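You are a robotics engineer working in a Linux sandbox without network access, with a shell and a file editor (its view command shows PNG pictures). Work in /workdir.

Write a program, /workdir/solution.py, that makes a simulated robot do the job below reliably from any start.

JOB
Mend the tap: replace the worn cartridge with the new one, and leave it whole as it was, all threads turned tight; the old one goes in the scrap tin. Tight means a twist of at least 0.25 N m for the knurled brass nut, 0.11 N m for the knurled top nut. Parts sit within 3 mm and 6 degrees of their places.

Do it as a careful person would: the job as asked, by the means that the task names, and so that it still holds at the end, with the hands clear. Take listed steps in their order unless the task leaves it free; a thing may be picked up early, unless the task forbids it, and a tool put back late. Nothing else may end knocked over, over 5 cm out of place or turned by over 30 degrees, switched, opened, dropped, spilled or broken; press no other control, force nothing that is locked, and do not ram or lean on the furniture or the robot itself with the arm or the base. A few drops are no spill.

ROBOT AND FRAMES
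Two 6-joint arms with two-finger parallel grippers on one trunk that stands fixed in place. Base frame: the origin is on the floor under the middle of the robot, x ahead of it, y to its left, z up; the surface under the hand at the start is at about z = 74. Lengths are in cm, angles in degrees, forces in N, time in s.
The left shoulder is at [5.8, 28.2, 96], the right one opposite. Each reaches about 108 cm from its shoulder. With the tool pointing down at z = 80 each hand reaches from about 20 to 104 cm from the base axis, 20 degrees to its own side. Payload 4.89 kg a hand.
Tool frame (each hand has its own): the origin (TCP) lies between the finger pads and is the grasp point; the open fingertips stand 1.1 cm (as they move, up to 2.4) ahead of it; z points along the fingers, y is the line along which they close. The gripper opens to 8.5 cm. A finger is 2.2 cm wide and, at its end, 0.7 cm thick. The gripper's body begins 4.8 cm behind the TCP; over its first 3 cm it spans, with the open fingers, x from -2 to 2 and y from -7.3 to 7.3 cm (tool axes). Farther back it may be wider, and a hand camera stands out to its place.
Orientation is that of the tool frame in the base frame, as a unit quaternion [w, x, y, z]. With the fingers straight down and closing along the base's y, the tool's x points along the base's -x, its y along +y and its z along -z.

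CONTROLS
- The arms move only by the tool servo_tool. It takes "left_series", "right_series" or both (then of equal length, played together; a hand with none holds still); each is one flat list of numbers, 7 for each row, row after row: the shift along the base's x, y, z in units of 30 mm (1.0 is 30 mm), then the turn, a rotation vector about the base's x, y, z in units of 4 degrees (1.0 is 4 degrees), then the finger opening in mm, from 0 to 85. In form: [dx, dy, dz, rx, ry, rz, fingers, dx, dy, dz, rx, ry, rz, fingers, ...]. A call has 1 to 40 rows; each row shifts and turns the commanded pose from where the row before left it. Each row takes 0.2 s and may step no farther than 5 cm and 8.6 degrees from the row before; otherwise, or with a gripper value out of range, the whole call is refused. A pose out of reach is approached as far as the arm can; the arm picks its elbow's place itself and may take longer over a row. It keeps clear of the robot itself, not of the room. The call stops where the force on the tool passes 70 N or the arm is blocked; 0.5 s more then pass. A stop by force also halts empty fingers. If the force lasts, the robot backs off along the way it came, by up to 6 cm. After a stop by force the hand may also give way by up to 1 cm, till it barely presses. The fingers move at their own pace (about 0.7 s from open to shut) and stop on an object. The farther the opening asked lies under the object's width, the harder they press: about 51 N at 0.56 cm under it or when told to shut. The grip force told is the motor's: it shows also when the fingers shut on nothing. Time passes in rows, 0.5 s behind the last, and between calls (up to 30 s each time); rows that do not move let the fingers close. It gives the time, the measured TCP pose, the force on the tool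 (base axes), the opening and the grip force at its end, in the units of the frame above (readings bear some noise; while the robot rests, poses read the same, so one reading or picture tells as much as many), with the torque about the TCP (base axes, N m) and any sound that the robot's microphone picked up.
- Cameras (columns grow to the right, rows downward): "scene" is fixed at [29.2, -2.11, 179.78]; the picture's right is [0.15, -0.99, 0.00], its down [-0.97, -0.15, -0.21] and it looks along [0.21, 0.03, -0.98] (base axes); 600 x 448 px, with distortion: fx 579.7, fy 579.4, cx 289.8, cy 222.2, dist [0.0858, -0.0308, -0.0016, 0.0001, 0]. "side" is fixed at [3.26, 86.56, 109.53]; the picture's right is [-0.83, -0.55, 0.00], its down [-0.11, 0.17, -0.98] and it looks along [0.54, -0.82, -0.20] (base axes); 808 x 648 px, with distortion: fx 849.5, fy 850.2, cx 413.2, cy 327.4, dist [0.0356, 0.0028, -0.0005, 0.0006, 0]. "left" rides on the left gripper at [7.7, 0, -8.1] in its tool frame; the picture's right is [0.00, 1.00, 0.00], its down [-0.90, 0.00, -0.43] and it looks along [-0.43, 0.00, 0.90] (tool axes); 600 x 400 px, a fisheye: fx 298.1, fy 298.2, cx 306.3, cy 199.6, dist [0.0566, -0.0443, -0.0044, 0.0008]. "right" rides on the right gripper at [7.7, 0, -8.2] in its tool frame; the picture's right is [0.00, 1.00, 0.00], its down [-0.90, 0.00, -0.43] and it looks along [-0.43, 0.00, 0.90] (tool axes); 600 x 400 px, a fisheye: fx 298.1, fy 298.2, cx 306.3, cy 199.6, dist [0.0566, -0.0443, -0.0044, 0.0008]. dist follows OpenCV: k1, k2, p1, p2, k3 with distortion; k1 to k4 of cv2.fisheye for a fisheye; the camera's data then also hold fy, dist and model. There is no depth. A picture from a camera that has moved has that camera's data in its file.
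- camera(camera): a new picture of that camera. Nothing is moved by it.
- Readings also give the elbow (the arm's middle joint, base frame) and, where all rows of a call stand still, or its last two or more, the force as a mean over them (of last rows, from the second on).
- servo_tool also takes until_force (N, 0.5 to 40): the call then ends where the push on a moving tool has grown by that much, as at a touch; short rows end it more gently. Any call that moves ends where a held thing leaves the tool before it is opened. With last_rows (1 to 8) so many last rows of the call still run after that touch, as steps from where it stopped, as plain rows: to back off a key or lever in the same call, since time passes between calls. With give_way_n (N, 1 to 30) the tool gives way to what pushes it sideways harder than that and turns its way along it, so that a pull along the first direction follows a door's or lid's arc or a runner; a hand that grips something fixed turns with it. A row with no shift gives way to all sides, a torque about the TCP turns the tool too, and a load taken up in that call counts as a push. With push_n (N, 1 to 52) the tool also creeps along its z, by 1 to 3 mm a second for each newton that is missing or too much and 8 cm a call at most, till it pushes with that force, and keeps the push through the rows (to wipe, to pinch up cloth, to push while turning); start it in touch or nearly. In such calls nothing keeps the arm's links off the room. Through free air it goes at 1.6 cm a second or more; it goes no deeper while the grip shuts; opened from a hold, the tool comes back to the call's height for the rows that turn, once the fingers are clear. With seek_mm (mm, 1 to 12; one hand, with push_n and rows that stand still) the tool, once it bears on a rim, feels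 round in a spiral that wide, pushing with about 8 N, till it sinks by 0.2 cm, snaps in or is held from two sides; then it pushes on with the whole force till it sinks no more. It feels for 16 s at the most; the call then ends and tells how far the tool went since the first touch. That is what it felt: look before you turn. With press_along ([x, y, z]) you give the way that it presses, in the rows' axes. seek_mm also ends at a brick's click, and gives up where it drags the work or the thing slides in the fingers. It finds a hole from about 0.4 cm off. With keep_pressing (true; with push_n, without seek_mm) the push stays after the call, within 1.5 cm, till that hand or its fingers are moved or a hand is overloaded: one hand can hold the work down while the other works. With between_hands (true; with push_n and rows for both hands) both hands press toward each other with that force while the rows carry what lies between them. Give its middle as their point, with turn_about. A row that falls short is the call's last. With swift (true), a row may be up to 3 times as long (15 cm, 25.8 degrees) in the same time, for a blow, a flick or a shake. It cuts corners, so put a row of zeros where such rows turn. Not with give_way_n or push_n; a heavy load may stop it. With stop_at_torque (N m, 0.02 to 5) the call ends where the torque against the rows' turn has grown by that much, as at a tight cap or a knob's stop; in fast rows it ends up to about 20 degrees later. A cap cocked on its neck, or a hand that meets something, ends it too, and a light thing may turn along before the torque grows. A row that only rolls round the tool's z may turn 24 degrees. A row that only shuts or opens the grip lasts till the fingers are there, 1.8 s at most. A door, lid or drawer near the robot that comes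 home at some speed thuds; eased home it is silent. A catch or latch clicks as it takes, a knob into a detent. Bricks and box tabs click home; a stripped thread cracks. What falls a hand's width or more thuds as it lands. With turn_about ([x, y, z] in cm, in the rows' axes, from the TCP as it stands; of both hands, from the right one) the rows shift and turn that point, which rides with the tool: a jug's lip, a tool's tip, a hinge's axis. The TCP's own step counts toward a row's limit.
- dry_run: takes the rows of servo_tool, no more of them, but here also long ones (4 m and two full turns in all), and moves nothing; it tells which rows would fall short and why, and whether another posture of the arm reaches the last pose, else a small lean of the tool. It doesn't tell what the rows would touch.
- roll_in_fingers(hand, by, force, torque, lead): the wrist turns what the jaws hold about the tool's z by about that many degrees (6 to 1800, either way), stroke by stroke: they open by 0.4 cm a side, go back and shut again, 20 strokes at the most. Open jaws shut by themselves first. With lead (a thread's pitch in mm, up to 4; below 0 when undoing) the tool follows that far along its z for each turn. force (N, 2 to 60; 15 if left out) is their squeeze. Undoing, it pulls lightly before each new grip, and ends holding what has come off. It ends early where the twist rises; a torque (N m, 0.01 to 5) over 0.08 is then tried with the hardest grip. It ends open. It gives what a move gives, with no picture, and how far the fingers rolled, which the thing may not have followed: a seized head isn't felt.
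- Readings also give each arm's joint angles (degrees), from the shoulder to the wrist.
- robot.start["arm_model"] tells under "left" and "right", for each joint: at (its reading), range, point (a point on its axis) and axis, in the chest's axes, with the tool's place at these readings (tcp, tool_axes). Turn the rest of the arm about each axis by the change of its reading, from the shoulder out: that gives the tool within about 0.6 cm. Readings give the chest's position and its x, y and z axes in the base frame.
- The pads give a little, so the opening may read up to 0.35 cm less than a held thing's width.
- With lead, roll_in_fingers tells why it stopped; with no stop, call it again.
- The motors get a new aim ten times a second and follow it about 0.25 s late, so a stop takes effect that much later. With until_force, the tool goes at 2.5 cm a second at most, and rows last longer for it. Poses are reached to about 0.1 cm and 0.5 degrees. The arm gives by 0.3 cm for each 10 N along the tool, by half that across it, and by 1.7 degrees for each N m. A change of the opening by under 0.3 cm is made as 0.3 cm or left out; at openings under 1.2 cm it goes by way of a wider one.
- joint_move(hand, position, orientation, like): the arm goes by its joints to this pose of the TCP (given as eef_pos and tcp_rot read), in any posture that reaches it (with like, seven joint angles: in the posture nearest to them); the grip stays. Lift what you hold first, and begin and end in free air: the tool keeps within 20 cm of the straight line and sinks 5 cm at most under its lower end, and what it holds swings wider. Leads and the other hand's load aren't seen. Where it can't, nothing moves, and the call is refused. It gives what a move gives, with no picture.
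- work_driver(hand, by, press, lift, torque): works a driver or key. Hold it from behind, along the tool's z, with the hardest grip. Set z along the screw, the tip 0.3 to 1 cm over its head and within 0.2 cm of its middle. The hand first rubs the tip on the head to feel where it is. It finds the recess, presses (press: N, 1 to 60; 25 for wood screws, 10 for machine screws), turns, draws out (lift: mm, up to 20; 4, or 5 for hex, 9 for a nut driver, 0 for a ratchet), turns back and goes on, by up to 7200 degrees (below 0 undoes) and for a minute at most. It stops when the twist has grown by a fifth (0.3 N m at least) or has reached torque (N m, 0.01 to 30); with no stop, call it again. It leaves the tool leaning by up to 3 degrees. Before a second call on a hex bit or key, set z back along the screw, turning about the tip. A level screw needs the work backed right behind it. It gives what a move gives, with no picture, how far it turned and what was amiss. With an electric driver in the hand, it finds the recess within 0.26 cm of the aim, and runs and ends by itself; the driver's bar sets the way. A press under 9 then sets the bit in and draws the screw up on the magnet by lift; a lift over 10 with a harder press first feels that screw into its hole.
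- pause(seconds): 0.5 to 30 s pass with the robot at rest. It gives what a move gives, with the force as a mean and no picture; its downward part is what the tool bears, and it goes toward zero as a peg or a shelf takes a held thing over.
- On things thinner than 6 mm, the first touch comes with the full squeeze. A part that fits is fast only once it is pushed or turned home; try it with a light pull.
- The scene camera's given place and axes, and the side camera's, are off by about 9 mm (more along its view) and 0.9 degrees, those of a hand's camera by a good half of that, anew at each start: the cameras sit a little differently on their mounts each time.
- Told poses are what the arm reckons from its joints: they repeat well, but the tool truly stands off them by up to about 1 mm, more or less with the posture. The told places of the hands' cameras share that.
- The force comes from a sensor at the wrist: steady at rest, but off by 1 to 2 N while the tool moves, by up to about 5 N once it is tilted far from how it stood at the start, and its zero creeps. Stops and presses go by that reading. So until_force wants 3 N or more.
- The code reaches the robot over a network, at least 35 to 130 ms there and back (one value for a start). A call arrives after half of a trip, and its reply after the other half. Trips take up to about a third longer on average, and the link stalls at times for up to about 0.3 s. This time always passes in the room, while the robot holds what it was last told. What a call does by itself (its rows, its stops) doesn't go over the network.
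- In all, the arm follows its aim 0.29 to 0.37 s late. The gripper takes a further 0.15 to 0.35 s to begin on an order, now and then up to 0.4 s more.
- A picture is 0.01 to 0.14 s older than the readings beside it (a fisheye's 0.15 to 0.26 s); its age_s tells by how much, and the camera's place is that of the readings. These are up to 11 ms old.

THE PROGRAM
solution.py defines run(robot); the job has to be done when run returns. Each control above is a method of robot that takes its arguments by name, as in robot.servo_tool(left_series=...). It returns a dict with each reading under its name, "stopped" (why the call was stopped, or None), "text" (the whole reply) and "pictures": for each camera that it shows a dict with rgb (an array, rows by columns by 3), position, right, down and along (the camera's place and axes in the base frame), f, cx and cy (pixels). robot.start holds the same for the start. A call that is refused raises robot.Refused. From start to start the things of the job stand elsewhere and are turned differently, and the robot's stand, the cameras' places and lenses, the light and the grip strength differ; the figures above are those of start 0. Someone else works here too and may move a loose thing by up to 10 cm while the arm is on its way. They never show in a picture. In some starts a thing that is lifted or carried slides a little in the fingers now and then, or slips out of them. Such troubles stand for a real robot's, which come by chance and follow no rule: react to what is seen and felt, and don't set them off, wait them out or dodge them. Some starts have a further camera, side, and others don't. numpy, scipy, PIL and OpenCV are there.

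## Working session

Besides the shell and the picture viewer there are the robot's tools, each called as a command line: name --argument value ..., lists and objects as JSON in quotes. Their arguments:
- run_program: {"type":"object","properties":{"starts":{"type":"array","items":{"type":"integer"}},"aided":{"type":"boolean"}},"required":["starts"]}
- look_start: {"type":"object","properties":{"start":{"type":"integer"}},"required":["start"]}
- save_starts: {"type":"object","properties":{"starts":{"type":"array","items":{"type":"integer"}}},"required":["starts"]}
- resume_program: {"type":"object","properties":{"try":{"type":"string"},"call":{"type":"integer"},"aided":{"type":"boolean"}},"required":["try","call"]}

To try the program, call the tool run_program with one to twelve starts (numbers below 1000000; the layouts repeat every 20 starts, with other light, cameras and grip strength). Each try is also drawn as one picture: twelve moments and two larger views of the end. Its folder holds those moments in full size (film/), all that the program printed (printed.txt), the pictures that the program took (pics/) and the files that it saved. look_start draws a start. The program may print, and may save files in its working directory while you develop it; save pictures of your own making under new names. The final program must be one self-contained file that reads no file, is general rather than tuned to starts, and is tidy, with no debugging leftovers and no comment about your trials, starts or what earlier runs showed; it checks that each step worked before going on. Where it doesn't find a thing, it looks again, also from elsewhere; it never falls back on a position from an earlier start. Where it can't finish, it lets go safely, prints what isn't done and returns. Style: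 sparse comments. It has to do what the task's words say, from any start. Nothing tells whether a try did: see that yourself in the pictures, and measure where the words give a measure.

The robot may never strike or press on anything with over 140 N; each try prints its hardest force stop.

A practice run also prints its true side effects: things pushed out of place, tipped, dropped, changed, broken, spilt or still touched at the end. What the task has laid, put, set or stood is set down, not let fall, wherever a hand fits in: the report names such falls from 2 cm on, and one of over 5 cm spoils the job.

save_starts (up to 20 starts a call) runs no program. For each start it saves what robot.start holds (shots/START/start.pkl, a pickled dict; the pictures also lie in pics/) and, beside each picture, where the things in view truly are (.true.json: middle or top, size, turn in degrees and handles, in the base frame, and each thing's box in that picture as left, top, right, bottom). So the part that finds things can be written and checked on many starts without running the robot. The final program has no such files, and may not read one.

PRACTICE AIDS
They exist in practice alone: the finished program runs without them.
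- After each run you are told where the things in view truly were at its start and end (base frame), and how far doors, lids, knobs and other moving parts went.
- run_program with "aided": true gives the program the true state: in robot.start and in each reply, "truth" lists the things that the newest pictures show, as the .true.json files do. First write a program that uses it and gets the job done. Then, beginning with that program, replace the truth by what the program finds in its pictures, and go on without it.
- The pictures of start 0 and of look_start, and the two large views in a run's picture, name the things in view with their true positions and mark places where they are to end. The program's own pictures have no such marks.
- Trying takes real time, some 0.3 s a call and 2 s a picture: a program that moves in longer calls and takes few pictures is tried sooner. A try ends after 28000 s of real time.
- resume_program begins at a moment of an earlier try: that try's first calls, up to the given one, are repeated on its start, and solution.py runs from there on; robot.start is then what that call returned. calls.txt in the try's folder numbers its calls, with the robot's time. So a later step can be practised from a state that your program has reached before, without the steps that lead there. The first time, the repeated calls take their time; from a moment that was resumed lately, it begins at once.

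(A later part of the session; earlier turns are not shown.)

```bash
        """Pictures of a spot from up to four sides."""
        self.arm.opening = 6.0
        shots = []
        for side in (-90, 0, 90, 165):
            poses = [np.array([*(spot - distance * attitude(side + turn, tilt)[:, 2]), side + turn, tilt])
                     for distance in (9, 13, 18, 24) for tilt in (20, 0, -20) for turn in (0, 30, -30)]
            pose = next((pose for pose in poses if self.margin(pose) > 1.6), None)
            if pose is not None:
                self.go(pose)
                shots.append(self.arm.look())
        return shots

    def inspect(self, part, place):
        """Exact place of a part that lies near the given one, or None."""
        spot = at_height(place.apply(middle(part)), self.bench.table)
        shots = self.close_looks(spot + [0, 0, 1.5])
        spot[2] += TIN_FLOOR * self.bench.in_tin(spot)
        place, score = locate(part, shots, spot, 1.8, 0.2) if shots else (None, 0)
        note("inspect", part.name, spot, place and (place.at, place.axes[:, 2], place.turn), score)  # DEV
        if score < SEEN:
            return None
        return resting(part, at_height(place.apply(middle(part)), spot[2]), place.turn) if place.lean < 6 else place

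    def suspects(self, part, shots):
        """Places where something new lies that could be the part, the likeliest first."""
        bench = self.bench
        points = grid(bench.points.mean((0, 1)), 42, 0.25)
        change = changes(self.first_views, shots, at_height(points, bench.table + 1.0))
        known = bench.covered(thing for thing in bench.clouds if thing not in ("tap", "tin"))
        change *= ~ndimage.binary_dilation(known)[bench.cells(points)].T
        change = ring_mean(change, 0.25, 0, thickness(part) / 2)
        found = []
        for _ in range(6):
            centre, strength = peak(change, points)
            if strength > 0.08:
                change[norm(points - centre) < 3.5] = 0
                found.append(locate(part, shots, at_height(centre, bench.table), 2.4, 0.3, (1.2,)))
                note("suspect", part.name, centre, strength, found[-1][0].at, found[-1][0].lean, found[-1][1])  # DEV
        return [place for place, score in sorted(found, key=lambda f: -f[1])[:2] if score > 0.2]

    def search(self, part, shots, last):
        bench = self.bench
        for views in (3, len(VIEWS)):
            shots += self.overview(self.view_poses[len(shots):views])
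            for rough in self.suspects(part, shots) + [last] * (last is not None):
                place = self.inspect(part, rough)
                if place is not None:
                    return place
            if last is None and views == 3:
                close = self.close_looks(bench.tap + [0, 0, max(part.seat, 9) + 2.5])
                place, score = locate_perched(part, close, bench.tap) if close else (None, 0)
                note("perched", part.name, place and (place.at, place.lean, place.turn), score)  # DEV
                if score > SEEN:
                    return place
        raise Setback(f"the {part.name} is not to be seen")

    # ---- gripping ----

    def check_grip(self):
        if self.grasp and abs(self.arm.gap - self.grasp.width) > 0.35:
            raise Setback(f"the {self.grasp.part.name} is not in the fingers as it should be")

    def grip(self, grasp, squeeze=0.7):
        self.arm.fingers(grasp.width - (0.45 if grasp.part is RING else squeeze))
        self.grasp, self.arm.loaded = grasp, True
        self.check_grip()

    def release(self, by=1.8):
        width = self.grasp.width
        self.grasp, self.arm.loaded = None, False
        self.arm.fingers(width + by)

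    def close_in(self, *poses):
        """Bring the open hand round a part; nothing may be in its way."""
        if self.arm.move(*poses, step=0.5, until_force=7) and norm(self.arm.pose[:3] - poses[-1][:3]) > 0.25:
            raise Setback("the fingers met something on the way to a part")

    def lower(self, z, force=4.0, above=1.5, below=0.5, step=0.3):
        """Lower the hand till it bears; returns how far above z that was."""
        arm = self.arm
        if arm.pose[2] < z + above + 0.1 or not arm.move(arm.at(z=z + above), step=0.5, until_force=max(force, 6)):
            arm.move(arm.at(z=z - below), step=step, until_force=force)
        return arm.read("eef_pos")[2] - z

    def feel(self, height, opening):
        """Touch the top of the tap with the fingertips; returns how far it stands above the given height."""
        arm, z = self.arm, self.bench.table + height + fingertips(opening)
        if norm(arm.pose[:2] - self.bench.tap[:2]) > 0.5 or abs(arm.opening - opening) > 0.1:
            arm.opening = opening
            self.go(self.over_tap(self.tap_yaw(opening, arm.pose[3])), trim=True)
        return self.lower(z, above=1.0, below=1.2, step=0.15)

    # ---- room at the tap ----

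    def over_tap(self, yaw):
        return np.array([*self.bench.tap[:2], self.bench.table + TAP_HOVER, yaw, 0])

    def tap_room(self, opening, yaw):
        stack = tuple(thing for thing in self.bench.places if self.bench.on_tap(thing))
        return self.sweep([raised(self.over_tap(yaw), -8), self.over_tap(yaw)], 0, opening=opening, load=(), ignore=stack)

    def tap_yaw(self, opening, wish, choices=YAWS):
        rooms = [self.tap_room(opening, yaw) for yaw in choices]
        best = np.argmax(np.minimum(rooms, 1.5) - np.abs(np.array(choices) - wish) / 90)
        if rooms[best] < 0.2:
            raise Setback("the hand has no room at the tap")
        return choices[best]

    def stroke_range(self, opening):
        """Lowest and highest yaw of a turning stroke that stays clear of everything."""
        rooms = np.minimum([self.tap_room(opening, yaw) for yaw in YAWS], 1.2)
        options = [(rooms[i:i + n + 1].min(), YAWS[i], YAWS[i + n]) for n in (8, 6, 4) for i in range(len(YAWS) - n)]
        room, low, high = max(options, key=lambda o: o[0] + (o[2] - o[1]) / 100 - abs(o[1] + o[2] - 120) / 2000)
        if room < 0.2:
            raise Setback("the hand has no room to turn at the tap")
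        return low, high

    # ---- loose parts ----

    def access(self, grasp, ways):
        """Give a grasp the first of the ways out that is free; returns the room on it."""
        ignore = (grasp.part,)
        if self.margin(grasp.pose, grasp.opening, (), ignore) > 0.3:
            touching = self.margin(grasp.pose, grasp.width, grasp.load, ignore)
            for grasp.way in ways:
                path = [grasp.pose] + [shifted(grasp.pose, shift) for shift in grasp.way]
                room = self.sweep(path, 0.3, opening=grasp.opening, load=(), ignore=ignore)
                least = min(0.3, touching - 0.15)
                if room > 0.3 and self.sweep(path, least, opening=grasp.width, load=grasp.load, ignore=ignore) >= least:
                    return room
        return 0.0

    def plain_grasp(self, part, place, yaws=YAWS):
        """The best way of taking a standing part from straight above, or None."""
        if part is HANDLE:
            yaws = wrap(place.turn + 180) + np.arange(-45, 46, 15)
        grasps = [Grasp(part, place, grip_pose(part, place, yaw)) for yaw in yaws]
        rooms = [self.access(grasp, [grasp.way]) for grasp in grasps]
        merits = [min(room, 1.5) - abs(yaw - 30) / 120 if room else -9 for room, yaw in zip(rooms, yaws)]
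        return grasps[np.argmax(merits)] if place.lean < 6 and any(rooms) else None

    def odd_grasps(self, part, place, goal):
        """Ways to take a part however it lies, each with the tilt that brings its lean to `goal`."""
        top, found = place.axes[:, 2], []
        yaws = YAWS if top[2] ** 2 > 0.96 else [wrap(bearing(top) + turn) for turn in (0, 180)]
        if part is HANDLE:
            yaws = [yaw for yaw in np.r_[yaws, place.turn, wrap(place.turn + 180)] if abs(wrap(yaw - place.turn, 180)) < 47]
        for yaw, tilt in product(yaws, np.arange(-60, 61, 7.5)):
            lean = np.degrees(np.arctan2(-top[:2] @ heading(yaw), top[2]))
            final = min((wrap(tilt + end - lean) for end in (goal, -goal)), key=abs)
            if abs(final) > 61 or (abs(final - tilt) < 30 and tilt % 15):
                continue
            if place.lean < 25:
                grasp = Grasp(part, place, grip_pose(part, place, yaw, tilt))
            else:
                grasp = Grasp(part, place, pinch_pose(part, place, yaw, tilt, final), thickness(part))
            ways = [grasp.way, [-HOVER * attitude(yaw, tilt)[:, 2]]]
            ways += [[(0, 0, 0.6), (*out, 0.6), (*out, 3)] for out in 6 * heading(yaw + np.array([0, 180]))]
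            room = self.access(grasp, ways)
            if room:
                found.append((min(room, 1.2) - (tilt ** 2 + final ** 2) / 2000 - len(grasp.way) / 4, grasp, final))
        return [entry[1:] for entry in sorted(found, key=lambda entry: -entry[0])]

    def parking(self, grasp, tilt, wish, in_tin=False):
        """A pose in which a part can be set down on bare wood or in the tin, or None."""
        bench, part = self.bench, grasp.part
        room = bench.room()
        spots = bench.tin_spots() if in_tin else bench.free_spots(max(part.width / 2, 1.9))[:150]
        yaws = sorted(YAWS[::2], key=lambda yaw: abs(yaw - wish) + abs(yaw - 30) / 2)
        over_origin = [grasp.pose_over(np.zeros(3), yaw, tilt) for yaw in yaws]
        for least, spot, pose in product((1.3, 0.5), spots, over_origin):
            pose = shifted(pose, spot)
            options = dict(opening=grasp.opening, load=grasp.load, ignore=(part,))
            if self.margin(pose, **options) < least:
                continue
            place = grasp.place_at(pose)
            points = place.apply(shape(part))
            fits = bench.in_tin(points) if in_tin else room[bench.cells(points)].min() > 1.4
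            if fits and self.sweep([pose, raised(pose, HOVER)], least, **options) >= least:
                if in_tin or (self.plain_grasp(part, place) if place.lean < 6 else self.odd_grasps(part, place, 0)):
                    return pose
        return None

    def pick(self, grasp):
        arm, path = self.arm, [shifted(grasp.pose, shift) for shift in grasp.way]
        arm.opening = grasp.opening
        self.go(path[-1], trim=True)
        self.close_in(*path[-2::-1], grasp.pose)
        self.grip(grasp)
        self.bench.remove(grasp.part)
        self.snap("gripped", grasp.part)  # DEV
        arm.move(*path, step=1.2)
        self.check_grip()

    def set_down(self, pose):
        arm, grasp = self.arm, self.grasp
        self.go(raised(pose, 3.5))
        self.snap("carried", grasp.part)  # DEV
        miss = self.lower(pose[2], below=0.8)
        note("set down", grasp.part.name, pose, miss)  # DEV
        if miss > 1.2 + 3 * (grasp.part is HANDLE):
            arm.move(raised(pose, HOVER))
            self.bench.put(f"something at {pose[:2].round()}", standing(pose, self.bench.table), cylinder(3, 0, 3))
            raise Setback(f"something is in the way of the {grasp.part.name}")
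        self.release()
        self.bench.put(grasp.part, grasp.place_at(pose))
        arm.move(raised(pose, HOVER), step=1.5)

    def park(self, in_tin=False):
        """Set down what the hand holds, the way up that it was taken."""
        pose = self.parking(self.grasp, self.grasp.pose[4], self.arm.pose[3], in_tin)
        if pose is None and in_tin:
            return self.park()
        if pose is None:
            raise Setback(f"there is no free place for the {self.grasp.part.name}")
        self.set_down(pose)

    def rearrange(self, part, turn=0.0, in_tin=False):
        """Move a loose part to a better place, tipping it toward upright on the way."""
        place = self.inspect(part, self.bench.places[part])
        if place is None:
            raise Setback(f"the {part.name} is not where it was")
        self.bench.put(part, place)
        goals = [0] if place.lean < 45 else [0, 90] if place.lean < 135 else [180] if part is HANDLE else [90, 180]
        for goal in goals:
            for grasp, tilt in self.odd_grasps(part, place, goal)[:4]:
                pose = self.parking(grasp, tilt, grasp.pose[3] + turn, in_tin)
                if pose is not None:
                    note("rearrange", part.name, goal, grasp.pose, grasp.way, pose)  # DEV
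                    self.pick(grasp)
                    self.set_down(pose)
                    return
        if not in_tin:
            raise Setback(f"the hand cannot get at the {part.name}")
        self.rearrange(part)

    def take(self, part, yaws=YAWS):
        """Pick up a standing part from straight above, after a last look; False if there is no room for that."""
        known = self.bench.places[part]
        grasp = self.plain_grasp(part, known, yaws)
        if grasp is None:
            return False
        self.arm.opening = grasp.opening
        self.go(raised(grasp.pose, HOVER))
        place, score = follow(part, [self.arm.look()], known, 1.6)
        note("see", part.name, place.at, place.turn, score)  # DEV
        if score < SEEN:
            self.bench.remove(part)
            raise Setback(f"the {part.name} is not where it was")
        self.bench.put(part, place)
        if norm(place.at - known.at) > 0.6:
            raise Setback(f"the {part.name} has shifted")
        self.pick(Grasp(part, place, grip_pose(part, place, grasp.pose[3] + wrap(place.turn - known.turn))))
        return True


class Job(Worker):
    """The steps of the repair."""

    # ---- threads ----

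    def twist(self, count=1):
        readings = [self.arm.read("wrist_torque")[2]]
        for _ in range(count - 1):
            self.arm.send([self.arm.row()])
            readings.append(self.arm.read("wrist_torque")[2])
        return float(np.mean(readings))

    def new_stroke(self, z, yaw):
        """Let go of a nut, turn the hand back and grip again; returns the torque sensor's zero."""
        arm, grasp = self.arm, self.grasp
        self.release(1.0)
        arm.move(arm.at(yaw=yaw), arm.at(z=z, yaw=yaw))
        arm.trim()
        zero = self.twist()
        self.grip(grasp)
        return zero

    def comes_free(self):
        arm = self.arm
        start, before = arm.pose.copy(), arm.read("eef_pos")[2]
        arm.move(arm.at(z=before + 0.4), rest=1)
        if arm.read("eef_pos")[2] > before + 0.25:
            return True
        arm.move(start)
        return False

    def unscrew(self, part, low, high):
        arm, base = self.arm, self.arm.pose[2]
        for turned in np.arange(high - low, 2200, high - low):
            if arm.move(arm.at(yaw=high)):
                break
            self.check_grip()
            if turned >= 700 and self.comes_free():
                return
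            self.new_stroke(base + part.pitch * min(turned / 360, 3), low)
        raise Setback(f"the {part.name} does not come off")

    def tighten(self, part, low, high):
        """Run a nut down its thread, the last part in short steps, till the wrist feels that it is tight."""
        arm, base = self.arm, self.arm.pose[2]
        zeros, turned, twist, slow = [self.twist(2)], 0.0, 0.0, False
        arm.move(arm.at(z=base - 0.12))
        while turned < 1500:
            before = arm.pose[3]
            if slow or turned > 1030:
                arm.move(arm.at(yaw=before - (3 if twist > 0.3 * part.twist else 6)), rest=1)
            else:
                goal = arm.at(yaw=max(low, before - (1040 - turned)))
                slow = bool(arm.move(goal, turn_step=16, rest=1, stop_at_torque=max(0.8 * part.twist, 0.2)))
            turned += before - arm.pose[3]
            twist = self.twist() - np.median(zeros[-5:])
            note("twist", part.name, turned, twist, arm.force, float(arm.read("grip_force")), slow)  # DEV
            if twist > part.twist and self.twist(3) - np.median(zeros[-5:]) > 0.9 * part.twist:
                return
            if slow and abs(twist) < 0.2 * part.twist:
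                slow = False
            if arm.pose[3] < low + 3:
                zeros.append(self.new_stroke(base - part.pitch * min(turned / 360, 3), high))
        raise Setback(f"the {part.name} does not tighten")

    # ---- taking apart ----

    def pull_off(self, part):
        arm, bench = self.arm, self.bench
        place = bench.places[part]
        arm.opening = part.width + 1.8
        screwed = part.pitch and norm(place.at[:2] - bench.tap[:2]) < 0.4
        if screwed:
            yaw, high = self.stroke_range(arm.opening)
        else:
            yaw = self.tap_yaw(arm.opening, 15, wrap(place.turn + 180) + np.arange(-45, 46, 15) if part is HANDLE else YAWS)
        grasp = Grasp(part, place, grip_pose(part, place, yaw))
        hover = raised(grasp.pose, max(bench.table + TAP_HOVER - grasp.pose[2], 3.0) + (part.height > 5))
        self.go(hover, trim=True)
        self.close_in(grasp.pose)
        self.grip(grasp)
        if screwed:
            self.unscrew(part, yaw, high)
        self.snap("gripped", part)  # DEV
        arm.move(arm.at(z=arm.pose[2] + 1.8), step=0.3)
        note("pulled", part.name, arm.force, arm.gap)  # DEV
        self.check_grip()
        bench.remove(part)
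        arm.move(arm.at(z=hover[2]), step=1.2)
        self.check_grip()

    def take_off(self, part):
        if self.bench.on_tap(part):
            self.pull_off(part)
            self.park()

    def scrap(self, part):
        bench = self.bench
        for _ in range(4):
            if "tin" not in bench.places:
                raise Setback("the scrap tin is not to be seen")
            if bench.on_tap(part):
                self.pull_off(part)
                self.park(in_tin=True)
            elif bench.in_tin(bench.clouds[part]):
                return
            else:
                self.rearrange(part, in_tin=True)
            self.refresh([part])
        raise Setback("the worn cartridge is not in the scrap tin")

    # ---- putting together ----

    def read_lug(self):
        """Look straight down on the new cartridge, and note which way its lug points; False if that fails."""
        arm, bench = self.arm, self.bench
        arm.opening = 4.2
        centre = bench.places[NEW].at[:2]
        poses = [np.array([*(centre + 7.4 * heading(yaw)), bench.table + height, yaw, 0])
                 for height in (12.5, 15, 18.5) for yaw in sorted(YAWS[::2], key=lambda yaw: abs(yaw - 30))]
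        for pose in [pose for pose in poses if self.margin(pose) > 1.3][:3]:
            self.go(pose)
            shot = arm.look()
            place, score = follow(NEW, [shot], bench.places[NEW], 1.0)
            found = find_lug(shot, place.at, bench.table + SHOULDER)
            note("lug", place.at, score, found)  # DEV
            if found:
                bench.put(NEW, standing(found[0], bench.table, found[1]))
                return True
        return False

    def fetch(self, part):
        """Take a part so that it can go on the tap the right way round."""
        bench = self.bench
        self.take_off(part)
        for _ in range(5):
            yaws, turn = YAWS, 0.0
            if part is NEW:
                yaws = []
                if self.plain_grasp(NEW, bench.places[NEW]) and self.read_lug():
                    turn = wrap(180 - bench.places[NEW].turn)
                    yaws = [wrap(yaw - turn) for yaw in YAWS if self.tap_room(4.2, yaw) > 1.0]
            if self.take(part, yaws):
                return
            self.rearrange(part, turn)
        raise Setback(f"the {part.name} cannot be taken the right way round")

    def has_slid(self):
        grasp, pose = self.grasp, self.arm.measured()
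        shots, place, axes = [self.arm.look()], grasp.place_at(pose), attitude(*pose[3:])
        rough, _ = scan(grasp.part, shots, place, np.arange(-0.6, 1.5, 0.1)[:, None] * axes[:, 2])
        seen, score = refine(grasp.part, shots, rough, [[*axes[:, 2], 0, 0, 0]])
        note("slide", grasp.part.name, (seen.at - place.at) @ axes[:, 2], score)  # DEV
        return norm(seen.at - place.at) > 0.3 or score < 0.2

    def ease_on(self, z):
        """Lower the held part to a height, trying round about where it catches on an edge."""
        arm, aim = self.arm, self.arm.pose.copy()
        tries = [(0, 0, 0)] + [(*(radius * heading(angle)), turn) for radius, first in ((0.12, 0), (0.22, 30))
                               for angle, turn in zip(first + np.array([0, 180, 60, 240, 120, 300]), (0, 0, 3, -3, -3, 3))]
        for dx, dy, turn in tries:
            if dx or dy:
                arm.move(raised(arm.pose, 0.5))
                arm.move([aim[0] + dx, aim[1] + dy, arm.pose[2], aim[3] + turn, 0], rest=1)
                arm.trim()
            miss = self.lower(z, 6.0, above=0.8, below=0.4)
            note("ease", self.grasp.part.name, dx, dy, turn, miss)  # DEV
            self.check_grip()
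            if miss < 0.32:
                arm.pose[:2] = aim[:2]
                return
        arm.move(arm.at(z=aim[2]), step=1.2)
        raise Setback(f"the {self.grasp.part.name} does not go on")

    def press_home(self, part, face, opening, clear):
        """Push a part down with the fingertips on one of its faces; returns how far it still stands proud."""
        arm, z = self.arm, self.bench.table + part.seat + face + fingertips(opening)
        self.release(1.0)
        arm.move(arm.at(z=z + clear))
        arm.fingers(opening)
        arm.trim()
        for step in (0.25, 0.5):
            arm.move(arm.at(z=z - 3.2), step=step, until_force=38)
            arm.move(arm.at(z=arm.read("eef_pos")[2] + 0.9))
            proud = self.feel(part.seat + face, opening)
            note("proud", part.name, proud)  # DEV
            if proud < 0.12:
                break
        return proud

    def put_on(self, part):
        arm, bench = self.arm, self.bench
        self.fetch(part)
        if part.pitch:
            low, yaw = self.stroke_range(self.grasp.opening)
        elif part in (HANDLE, NEW):
            yaw = wrap(arm.pose[3] + 180 - self.grasp.place_at(arm.pose).turn)
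        else:
            yaw = self.tap_yaw(self.grasp.opening, arm.pose[3])
        self.go(raised(self.over_tap(yaw), part is NEW), trim=True)
        if self.has_slid() and self.setbacks < 4:
            raise Setback(f"the {part.name} has slid in the fingers")
        home = bench.table + part.seat + part.hold
        self.ease_on(home + (3.2 if part is NEW else 3 * part.pitch))
        bench.put(part, bench.seat(part))
        if part is NEW:
            self.lower(home, 28, below=0.6)
            proud = self.press_home(part, NECK_TOP, 1.6, 3.5)
        elif part is DOME:
            proud = self.press_home(part, part.height, 2.9, 1.2)
        elif part.pitch:
            self.tighten(part, low, yaw)
            self.release()
            arm.move(arm.at(z=arm.pose[2] + 3))
            opening = 0.0 if part is TOP_NUT else 2.9
            arm.fingers(opening)
            proud = self.feel(part.seat + part.height, opening)
        else:
            proud = 0.0
            self.release()
        note("fitted", part.name, proud)  # DEV
        arm.move(arm.at(z=bench.table + TAP_HOVER))
        self.snap("after", part)  # DEV
        if proud > 0.25:
            bench.put(part, bench.seat(part).nudged((0, 0, proud)))
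            raise Setback(f"the {part.name} does not sit home")

    # ---- the whole job ----

    def recover(self):
        """Set down what is still held, and get the hand clear."""
        arm, grasp = self.arm, self.grasp
        if grasp and (abs(arm.gap - grasp.width) > 0.35 or grasp.part in self.bench.places):
            self.release(1.0)
        if self.grasp:
            self.park()
        if self.bench:
            self.back_off()

    def attempt(self, step, *parts):
        for self.setbacks in range(7):
            try:
                if self.setbacks:
                    self.recover()
                if parts:
                    self.refresh([part for part in (NEW, *STACK) if part in self.bench.places or part in parts or part is NEW])
                return step(*parts)
            except Setback as setback:
                print(f"trying again: {setback}")
                note("SETBACK", setback)  # DEV
        raise Failed("too many setbacks")

    def steps(self):
        return ([("look the bench over", self.survey)]
                + [(f"take off the {part.name}", self.take_off, part) for part in STACK]
                + [("put the worn cartridge in the scrap tin", self.scrap, WORN)]
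                + [(f"fit the {part.name}", self.put_on, part) for part in (NEW, *reversed(STACK))]
                + [("check the scrap tin", self.scrap, WORN)])


def run(robot):
    job = Job(robot)
    steps = job.steps()
    try:
        while steps:
            note("STEP", steps[0][0])  # DEV
            job.attempt(*steps[0][1:])
            steps.pop(0)
        print("The tap is mended.")
    except (Failed, robot.Refused) as trouble:
        note("FAILED", trouble)  # DEV
        print(f"Stopped: {trouble}. Not done: {'; '.join(step[0] for step in steps)}.")
        with suppress(Setback, robot.Refused):
            job.recover()
E
python3 - <<'E'
def sub(f, a, b):
    s = open(f).read(); assert s.count(a) == 1, (f, a, s.count(a)); open(f, 'w').write(s.replace(a, b))
sub('src/a_base.py', 'from functools import cache\n', 'from contextlib import suppress\nfrom functools import cache\nfrom itertools import combinations, product\n')
sub('src/a_base.py', 'TIN_FLOOR = 0.35\n', '''TIN_FLOOR = 0.35

HOVER, TAP_HOVER = 6.5, 18.2
YAWS = np.arange(-180.0, 181.0, 15.0)
VIEWS = ((-14, 16, 38, 0), (-14, -2, 38, 0), (-8, -16, 36, 0), (2, -14, 36, 75), (-20, -22, 36, 0))
SEEN = 0.36
''')
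sub('src/b_see.py', '''def find_tin(shots, near, half):
    points = grid(near, half + 10, 0.25)
    teal = np.mean([tint(shot.sample(at_height(points, near[2] + 2.8)), 180, 35) for shot in shots], 0)
    image = np.where(teal > 0.2, 0.5, bare_map(shots, points, near[2] + 2.8))
    allowed = (np.abs(points - near[:2]).max(-1) < half) & (ring_mean(image, 0.25, 0, 4.5) < -0.3)
    return match_outline(image, points, lambda p: box_distance(p, 4.55) - 1.2, 8.2''', '''def tin_distance(points):
    return box_distance(points, 4.55) - 1.2


def find_tin(shots, tap):
    points = grid(tap, 44, 0.25)
    teal = np.mean([tint(shot.sample(at_height(points, tap[2] + 2.8)), 180, 35) for shot in shots], 0)
    image = np.where(teal > 0.2, 0.5, bare_map(shots, points, tap[2] + 2.8))
    allowed = (np.abs(points - tap[:2]).max(-1) < 34) & (ring_mean(image, 0.25, 0, 4.5) < -0.3)
    return match_outline(image, points, tin_distance, 8.2''')
sub('src/d_bench.py', '''def tin_distance(points):
    return box_distance(points, 4.55) - 1.2


''', '')
sub('src/b_see.py', '''def find_cartridge(shots, near, half):''', 'def find_cartridge(shots, tap):')
sub('src/b_see.py', 'grid(near, half + 3, 0.2)', 'grid(tap, 43, 0.2)')
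sub('src/b_see.py', 'at_height(points, near[2] + 2.0)', 'at_height(points, tap[2] + 2.0)')
s = open('src/z_dev.py').read(); s = s[:s.index('def aftermath')].replace('Job.snap', 'Worker.snap')
s = s.replace("part = f.f_locals.get('part');", "part = f.f_locals.get('part') or f.f_back.f_locals.get('part');")
open('src/z_dev.py', 'w').write(s)
sub('mk.sh', 'src/b_see.py ', 'src/b_see.py src/b2_fit.py ')
E
./mk.sh; wc -l solution.py
```

```text
1566 solution.py
```

```bash
cd /workdir && ls && cat mk.sh && wc -l src/*.py && cat src/a_base.py src/b_see.py
```

```text
dev.py
lg.py
mk.sh
mont.py
moved.py
ov.py
pics
pk.py
runs
see.py
see2.py
shots
slides.py
solution.py
src
src_v1
start0
t1.py
t_acc.py
t_neck.py
t_ov.py
tl.py
v
#!/bin/sh
cd /workdir; cat src/a_base.py src/b_see.py src/b2_fit.py src/c_arm.py src/d_bench.py src/e_job.py src/z_dev.py > solution.py; python3 -m pyflakes solution.py 2>/dev/null; python3 -c "import solution"
  136 src/a_base.py
  194 src/b2_fit.py
  193 src/b_see.py
  141 src/c_arm.py
  168 src/d_bench.py
  700 src/e_job.py
   34 src/z_dev.py
   43 src/z_survey.py
 1609 total
"""Replace the worn cartridge of a mixer tap.

Lengths are in cm, angles in degrees. A hand pose is [x, y, z, yaw, tilt]: at yaw 0 the fingers
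close along y with the camera on the robot's side; tilt swings the fingers away from the camera.
"""
from collections import namedtuple
from contextlib import suppress
from functools import cache
from itertools import combinations, product

import cv2
import numpy as np
from scipy import ndimage
from scipy.optimize import least_squares, minimize
from scipy.spatial import cKDTree
from scipy.spatial.transform import Rotation

# seat: underside above the table when fitted; hold: grasp point above the underside;
# profile: (radius, height) round the section, with a corner at each hole or change of colour;
# twist: torque to tighten to (N m)
Part = namedtuple("Part", "name width height seat hold profile pitch twist", defaults=(0.0, 0.0))
TOP_NUT = Part("top nut", 2.5, 1.5, 12.9, 2.55,
               ((0, 0), (0.35, 0), (1.22, 0), (1.22, 1.38), (1.1, 1.5), (0.82, 1.5), (0, 1.5)), 0.10, 0.19)
HANDLE = Part("handle", 4.0, 1.8, 11.1, 2.45, ((0, 0), (2, 0), (2, 1.65), (1.85, 1.8), (0, 1.8)))
DOME = Part("dome", 5.4, 3.05, 7.85, 2.65,
            ((0, 0), (2.5, 0), (2.7, 0), (2.7, 2.0), (2.6, 2.45), (2.3, 2.85), (1.8, 3.05), (1.32, 3.05), (0, 3.05)))
BRASS_NUT = Part("brass nut", 4.75, 2.1, 8.0, 2.5,
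                 ((0, 0), (2.05, 0), (2.37, 0), (2.37, 2.1), (1.25, 2.1), (0, 2.1)), 0.15, 0.40)
RING = Part("pressure ring", 3.3, 1.0, 8.8, 2.55, ((0, 0), (1.27, 0), (1.65, 0), (1.65, 1), (1.27, 1), (0, 1)))
WORN = Part("worn cartridge", 2.4, 9.3, 4.5, 7.1,
            ((0, 0), (1.75, 0), (1.75, 4.3), (1.2, 4.3), (1.2, 6.2), (0.52, 6.2), (0.52, 8), (0.3, 8), (0.3, 9.3), (0, 9.3)))
NEW = WORN._replace(name="new cartridge")
STACK = (TOP_NUT, HANDLE, DOME, BRASS_NUT, RING)
TAP_HEIGHT = 14.4
BADGE = 0.82
SHOULDER, NECK_TOP = 4.3, 6.2
LEVER = (0.9, 1.6)
TIN_FLOOR = 0.35

HOVER, TAP_HOVER = 6.5, 18.2
YAWS = np.arange(-180.0, 181.0, 15.0)
VIEWS = ((-14, 16, 38, 0), (-14, -2, 38, 0), (-8, -16, 36, 0), (2, -14, 36, 75), (-20, -22, 36, 0))
SEEN = 0.36


class Failed(Exception):
    """The job cannot be finished."""


class Setback(Exception):
    """Something is not as expected; the step can be tried again after a fresh look."""


def attitude(yaw, tilt=0.0):
    cy, sy, ct, st = np.cos(np.radians(yaw)), np.sin(np.radians(yaw)), np.cos(np.radians(tilt)), np.sin(np.radians(tilt))
    return np.array([[-cy * ct, -sy, cy * st], [-sy * ct, cy, sy * st], [-st, 0.0, -ct]])


def heading(angle):
    angle = np.radians(angle)
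    return np.stack([np.cos(angle), np.sin(angle)], -1)


def bearing(v):
    return np.degrees(np.arctan2(v[1], v[0]))


def wrap(angle, period=360.0):
    return (angle + period / 2) % period - period / 2


def norm(v):
    return np.linalg.norm(v, axis=-1)


def at_height(xy, z):
    xy = np.asarray(xy, float)
    return np.concatenate([xy[..., :2], np.broadcast_to(z, xy.shape[:-1])[..., None]], -1)


def grid(centre, half, step):
    """Points of a square patch, indexed [x, y]."""
    ticks = np.arange(-round(half / step), round(half / step) + 1) * step
    return np.stack(np.meshgrid(centre[0] + ticks, centre[1] + ticks, indexing="ij"), -1)


class Shot:
    """A picture with its camera; `mount` corrects the camera's told place (cm) and axes (rad)."""

    def __init__(self, data, mount=None):
        self.rgb = np.asarray(data["rgb"])[..., :3]
        self.told_place = np.array(data["position"], float)
        self.told_axes = np.column_stack([data["right"], data["down"], data["along"]]).astype(float)
        self.K = np.array([[data["f"], 0, data["cx"]], [0, data.get("fy", data["f"]), data["cy"]], [0, 0, 1.0]])
        self.fisheye = data.get("model") == "fisheye"
        self.dist = np.array(data.get("dist", np.zeros(5)), float)
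        self.correct(np.zeros(6) if mount is None else mount)
        self.edge_map = cache(lambda blur: edge_map(self, blur))

    def correct(self, mount):
        self.place = self.told_place + self.told_axes @ mount[:3]
        self.axes = self.told_axes @ Rotation.from_rotvec(mount[3:]).as_matrix()

    def project(self, points):
        c = (np.asarray(points, float) - self.place) @ self.axes
        r = np.maximum(np.hypot(c[..., 0], c[..., 1]), 1e-9)
        angle, k = np.arctan2(r, c[..., 2]), self.dist
        if self.fisheye:
            t = angle ** 2
            uv = c[..., :2] * (angle * (1 + t * (k[0] + t * (k[1] + t * (k[2] + t * k[3])))) / r)[..., None]
        else:
            x, y = np.moveaxis(c[..., :2] / np.maximum(c[..., 2:], 1e-3), -1, 0)
            t = x * x + y * y
            gain = 1 + t * (k[0] + t * (k[1] + t * k[4]))
            uv = np.stack([x * gain + 2 * k[2] * x * y + k[3] * (t + 2 * x * x),
                           y * gain + k[2] * (t + 2 * y * y) + 2 * k[3] * x * y], -1)
        pixels = uv * self.K.diagonal()[:2] + self.K[:2, 2]
        return np.where((angle < (1.0 if self.fisheye else 0.75))[..., None], pixels, -99.0)

    def rays(self, pixels):
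        undistort = cv2.fisheye.undistortPoints if self.fisheye else cv2.undistortPoints
        xy = undistort(np.array(pixels, float).reshape(-1, 1, 2), self.K, self.dist).reshape(np.shape(pixels))
        return at_height(xy, 1.0) @ self.axes.T

    def on_plane(self, pixels, z):
        ray = self.rays(pixels)
        return self.place + ray * ((z - self.place[2]) / ray[..., 2:])

    def sample(self, points, image=None):
        """Values of the picture, or of a map of its size, at points in space; 0 outside of it."""
        pixels = self.project(points).astype(np.float32)
        image = np.asarray(self.rgb if image is None else image, np.float32)
        flat = pixels.reshape(-1, 2)
        block = np.pad(flat, ((0, -len(flat) % 1024), (0, 0))).reshape(-1, 1024, 2)
        values = cv2.remap(image, block, None, cv2.INTER_LINEAR)
        return values.reshape(-1, *image.shape[2:])[:len(flat)].reshape(pixels.shape[:-1] + image.shape[2:])


def hsv(rgb):
    rgb = np.asarray(rgb, np.float32)
    return np.moveaxis(cv2.cvtColor(rgb.reshape(1, -1, 3), cv2.COLOR_RGB2HSV).reshape(rgb.shape), -1, 0)


def tint(rgb, hue, width):
    """Saturation of the pixels whose hue lies near the given one."""
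    h, s, v = hsv(rgb)
    return np.clip(2.5 * (1 - np.abs(wrap(h - hue)) / width), 0, 1) * s * v / (v + 15)


def redness(rgb):
    return tint(rgb, 352, 26)


def blueness(rgb):
    return tint(rgb, 220, 32)


def chroma(rgb):
    return np.ptp(np.asarray(rgb, np.float32), axis=-1)


def ring_mean(image, step, inner, outer):
    distance = norm(grid((0, 0), outer, step))
    kernel = ((distance >= inner) & (distance <= outer)).astype(np.float32)
    return cv2.filter2D(image.astype(np.float32), -1, kernel / kernel.sum(), borderType=cv2.BORDER_CONSTANT)


def peak(score, points):
    best = np.unravel_index(np.argmax(score), score.shape)
    return points[best], float(score[best])


def fit_circle(shot, image, centre, z, radius):
    """Centre of a level disc that stands out in `image`, and the share of its edge that is seen."""
    spokes = heading(np.arange(0, 360, 6.0))
    centre, share = np.array(centre[:2], float), 0.0
    for search in (0.35, 0.18):
        radii = radius + np.linspace(-search, search, 41)
        profile = shot.sample(at_height(centre + spokes[:, None] * radii[:, None], z), image)
        best = ndimage.gaussian_filter1d(profile, 0.9 / search, axis=1, order=1, mode="nearest").argmin(1)
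        edge = centre + spokes * radii[best, None]
        fit = least_squares(lambda v: np.append(norm(edge - v[:2]) - v[2], v[2] - radius), [*centre, radius],
                            loss="cauchy", f_scale=0.03)
        centre = fit.x[:2]
        share = np.mean((np.abs(fit.fun[:-1]) < 0.07) & (best % 40 > 0))
    return centre, share


def badge_score(view, step):
    red, blue = redness(view), blueness(view)
    both = np.sqrt(np.maximum(ring_mean(red, step, 0, 0.85) * ring_mean(blue, step, 0, 0.85), 0))
    return both - 0.5 * ring_mean(red + blue, step, 1.1, 1.7)


def find_badge(shot, near, half, z):
    """The red and blue disc on the top nut: its place on the plane z, and a score."""
    step = 0.1 if half < 8 else 0.2
    points = grid(near, half + 2, step)
    return peak(badge_score(shot.sample(at_height(points, z)), step), points)


def measure_badge(shot, near, half, z):
    rough, score = find_badge(shot, near, half, z)
    if score < 0.04:
        return None
    centre, share = fit_circle(shot, chroma(shot.rgb), rough, z, BADGE)
    return centre if share > 0.6 else None


def calibrate(shots, near, z):
    """Solve for the hand camera's mount and the badge's place from several pictures of it."""
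    seen = [(shot, measure_badge(shot, near, 2.5, z)) for shot in shots]
    seen = [(shot, shot.project([*centre, z])) for shot, centre in seen if centre is not None]
    if len(seen) < 6:
        return None

    def misfit(v):
        for shot in shots:
            shot.correct(v[:6])
        errors = [shot.project([*v[6:], z]) - pixel for shot, pixel in seen]
        return np.concatenate([np.ravel(errors), v[:3] / 1.0, v[3:6] / 0.025])

    fit = least_squares(misfit, [0] * 6 + list(near[:2]), loss="soft_l1", f_scale=0.6, x_scale=[1] * 3 + [0.02] * 3 + [1] * 2)
    errors = norm(misfit(fit.x)[:-6].reshape(-1, 2))
    return (fit.x[:6], fit.x[6:]) if np.sum(errors < 1.5) >= 6 else None


def brassiness(rgb):
    r, g, b = np.moveaxis(np.asarray(rgb, np.float32), -1, 0)
    return np.clip((2 * g - r - b) / (r + g + b + 30) * 5, 0, 1) * (r > 0.95 * g)


def woodness(shot):
    """Per pixel: 1 on bare wood, -1 on anything else, 0 where too dark to tell."""
    rgb = cv2.GaussianBlur(shot.rgb.astype(np.float32), (0, 0), 0.8)
    warmth = (rgb[..., 0] - rgb[..., 2]) / (rgb[..., 0] + 10)
    level = np.median(warmth[warmth > 0.28]) if np.any(warmth > 0.28) else 0.5
    wood = np.clip((warmth / level - 0.58) / 0.12, -1, 1)
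    wood = np.minimum(wood, 1 - 2 * np.clip(np.maximum(4 * redness(rgb), 4 * brassiness(rgb) - 2), 0, 1))
    return wood * (rgb.max(-1) > 45)


def bare_map(shots, points, z):
    """Woodness on the plane z; a place is bare if any picture shows wood there."""
    maps = np.array([shot.sample(at_height(points, z), woodness(shot)) for shot in shots])
    return np.where(maps.max(0) > 0, maps.max(0), maps.min(0))


def local(points, angle):
    return np.stack([points @ heading(angle), points @ heading(angle + 90)], -1)


def box_distance(points, half):
    beyond = np.abs(points) - half
    return norm(np.maximum(beyond, 0)) + np.minimum(beyond.max(-1), 0)


def match_outline(image, points, distance, size, band, angles, allowed=True):
    """Place and turn of a shape (given by its signed distance) that is low inside and high outside."""
    offsets = grid((0, 0), size + band, points[1, 0, 0] - points[0, 0, 0])

    def attempt(angle):
        d = distance(local(offsets, angle))
        weight = np.tanh(d / (0.15 * band)) * np.clip(1 - np.abs(d) / band, 0, 1)
        kernel = np.where(weight > 0, weight / weight[weight > 0].sum(), -weight / weight[weight < 0].sum())
        score = cv2.filter2D(image.astype(np.float32), -1, kernel.astype(np.float32), borderType=cv2.BORDER_CONSTANT)
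        centre, value = peak(np.where(allowed, score / 2, -1), points)
        return value, angle, centre

    best, spacing = max(map(attempt, angles), key=lambda m: m[0]), angles[1] - angles[0]
    for _ in range(4):
        spacing /= 2
        best = max([best, attempt(best[1] - spacing), attempt(best[1] + spacing)], key=lambda m: m[0])
    return best[2], best[1], best[0]


def find_leaflet(shots, tap):
    points = grid(tap[:2] + [0, 15], 45, 0.25)
    allowed = (np.abs(points[..., 0] - tap[0]) < 17) & (points[..., 1] > tap[1] + 22)
    return match_outline(bare_map(shots, points, tap[2]), points, lambda p: box_distance(p, (7.25, 21)), 22.5, 2.0,
                         np.arange(-32, 33, 4.0), allowed)


def tin_distance(points):
    return box_distance(points, 4.55) - 1.2


def find_tin(shots, tap):
    points = grid(tap, 44, 0.25)
    teal = np.mean([tint(shot.sample(at_height(points, tap[2] + 2.8)), 180, 35) for shot in shots], 0)
    image = np.where(teal > 0.2, 0.5, bare_map(shots, points, tap[2] + 2.8))
    allowed = (np.abs(points - tap[:2]).max(-1) < 34) & (ring_mean(image, 0.25, 0, 4.5) < -0.3)
    return match_outline(image, points, tin_distance, 8.2, 1.5, np.arange(-45, 45, 10.0), allowed)


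def find_cartridge(shots, tap):
    """Rough place of the blue body of the new cartridge, by the pictures that agree on it."""
    points = grid(tap, 43, 0.2)
    views = np.array([ring_mean(blueness(shot.sample(at_height(points, tap[2] + 2.0))), 0.2, 0, 1.8) for shot in shots])
    return peak(views.mean(0), points)


def coolness(rgb):
    r, _, b = np.moveaxis(np.asarray(rgb, np.float32), -1, 0)
    return (b - r) / (b + r + 40)


def find_lug(shot, near, z):
    """Centre and lug direction of the new cartridge, seen from straight above its shoulder."""
    blue = coolness(shot.rgb)
    centre, share = fit_circle(shot, blue, near, z, 1.75)
    angles = np.arange(0, 360, 1.0)
    rim = shot.sample(at_height(centre + heading(angles)[:, None] * np.linspace(1.82, 1.98, 5)[:, None], z), blue).mean(1)
    bump = ndimage.uniform_filter1d(rim, 15, mode="wrap")
    bump -= (np.roll(bump, 20) + np.roll(bump, -20)) / 2
    top = int(bump.argmax())
    offsets = np.arange(-18, 19)
    weight = np.maximum(rim[(top + offsets) % 360] - (rim[(top + offsets) % 360].max() - bump[top] / 2) + bump[top] / 4, 0)
    others = bump[np.abs(wrap(angles - top)) > 25].max()
    if share < 0.6 or bump[top] < max(0.06, 2 * others):
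        return None
    return centre, wrap(top + offsets @ weight / weight.sum())


def find_wall(shots, tap):
    points = grid(tap[:2] + [30, 10], 45, 0.5)
    allowed = (points[..., 0] > tap[0] + 27) & (points[..., 1] < tap[1] + 22)
    return match_outline(bare_map(shots, points, tap[2]), points, lambda p: box_distance(p, (12, 22)), 25.5, 2.0,
                         np.arange(-4, 5, 4.0), allowed)
```

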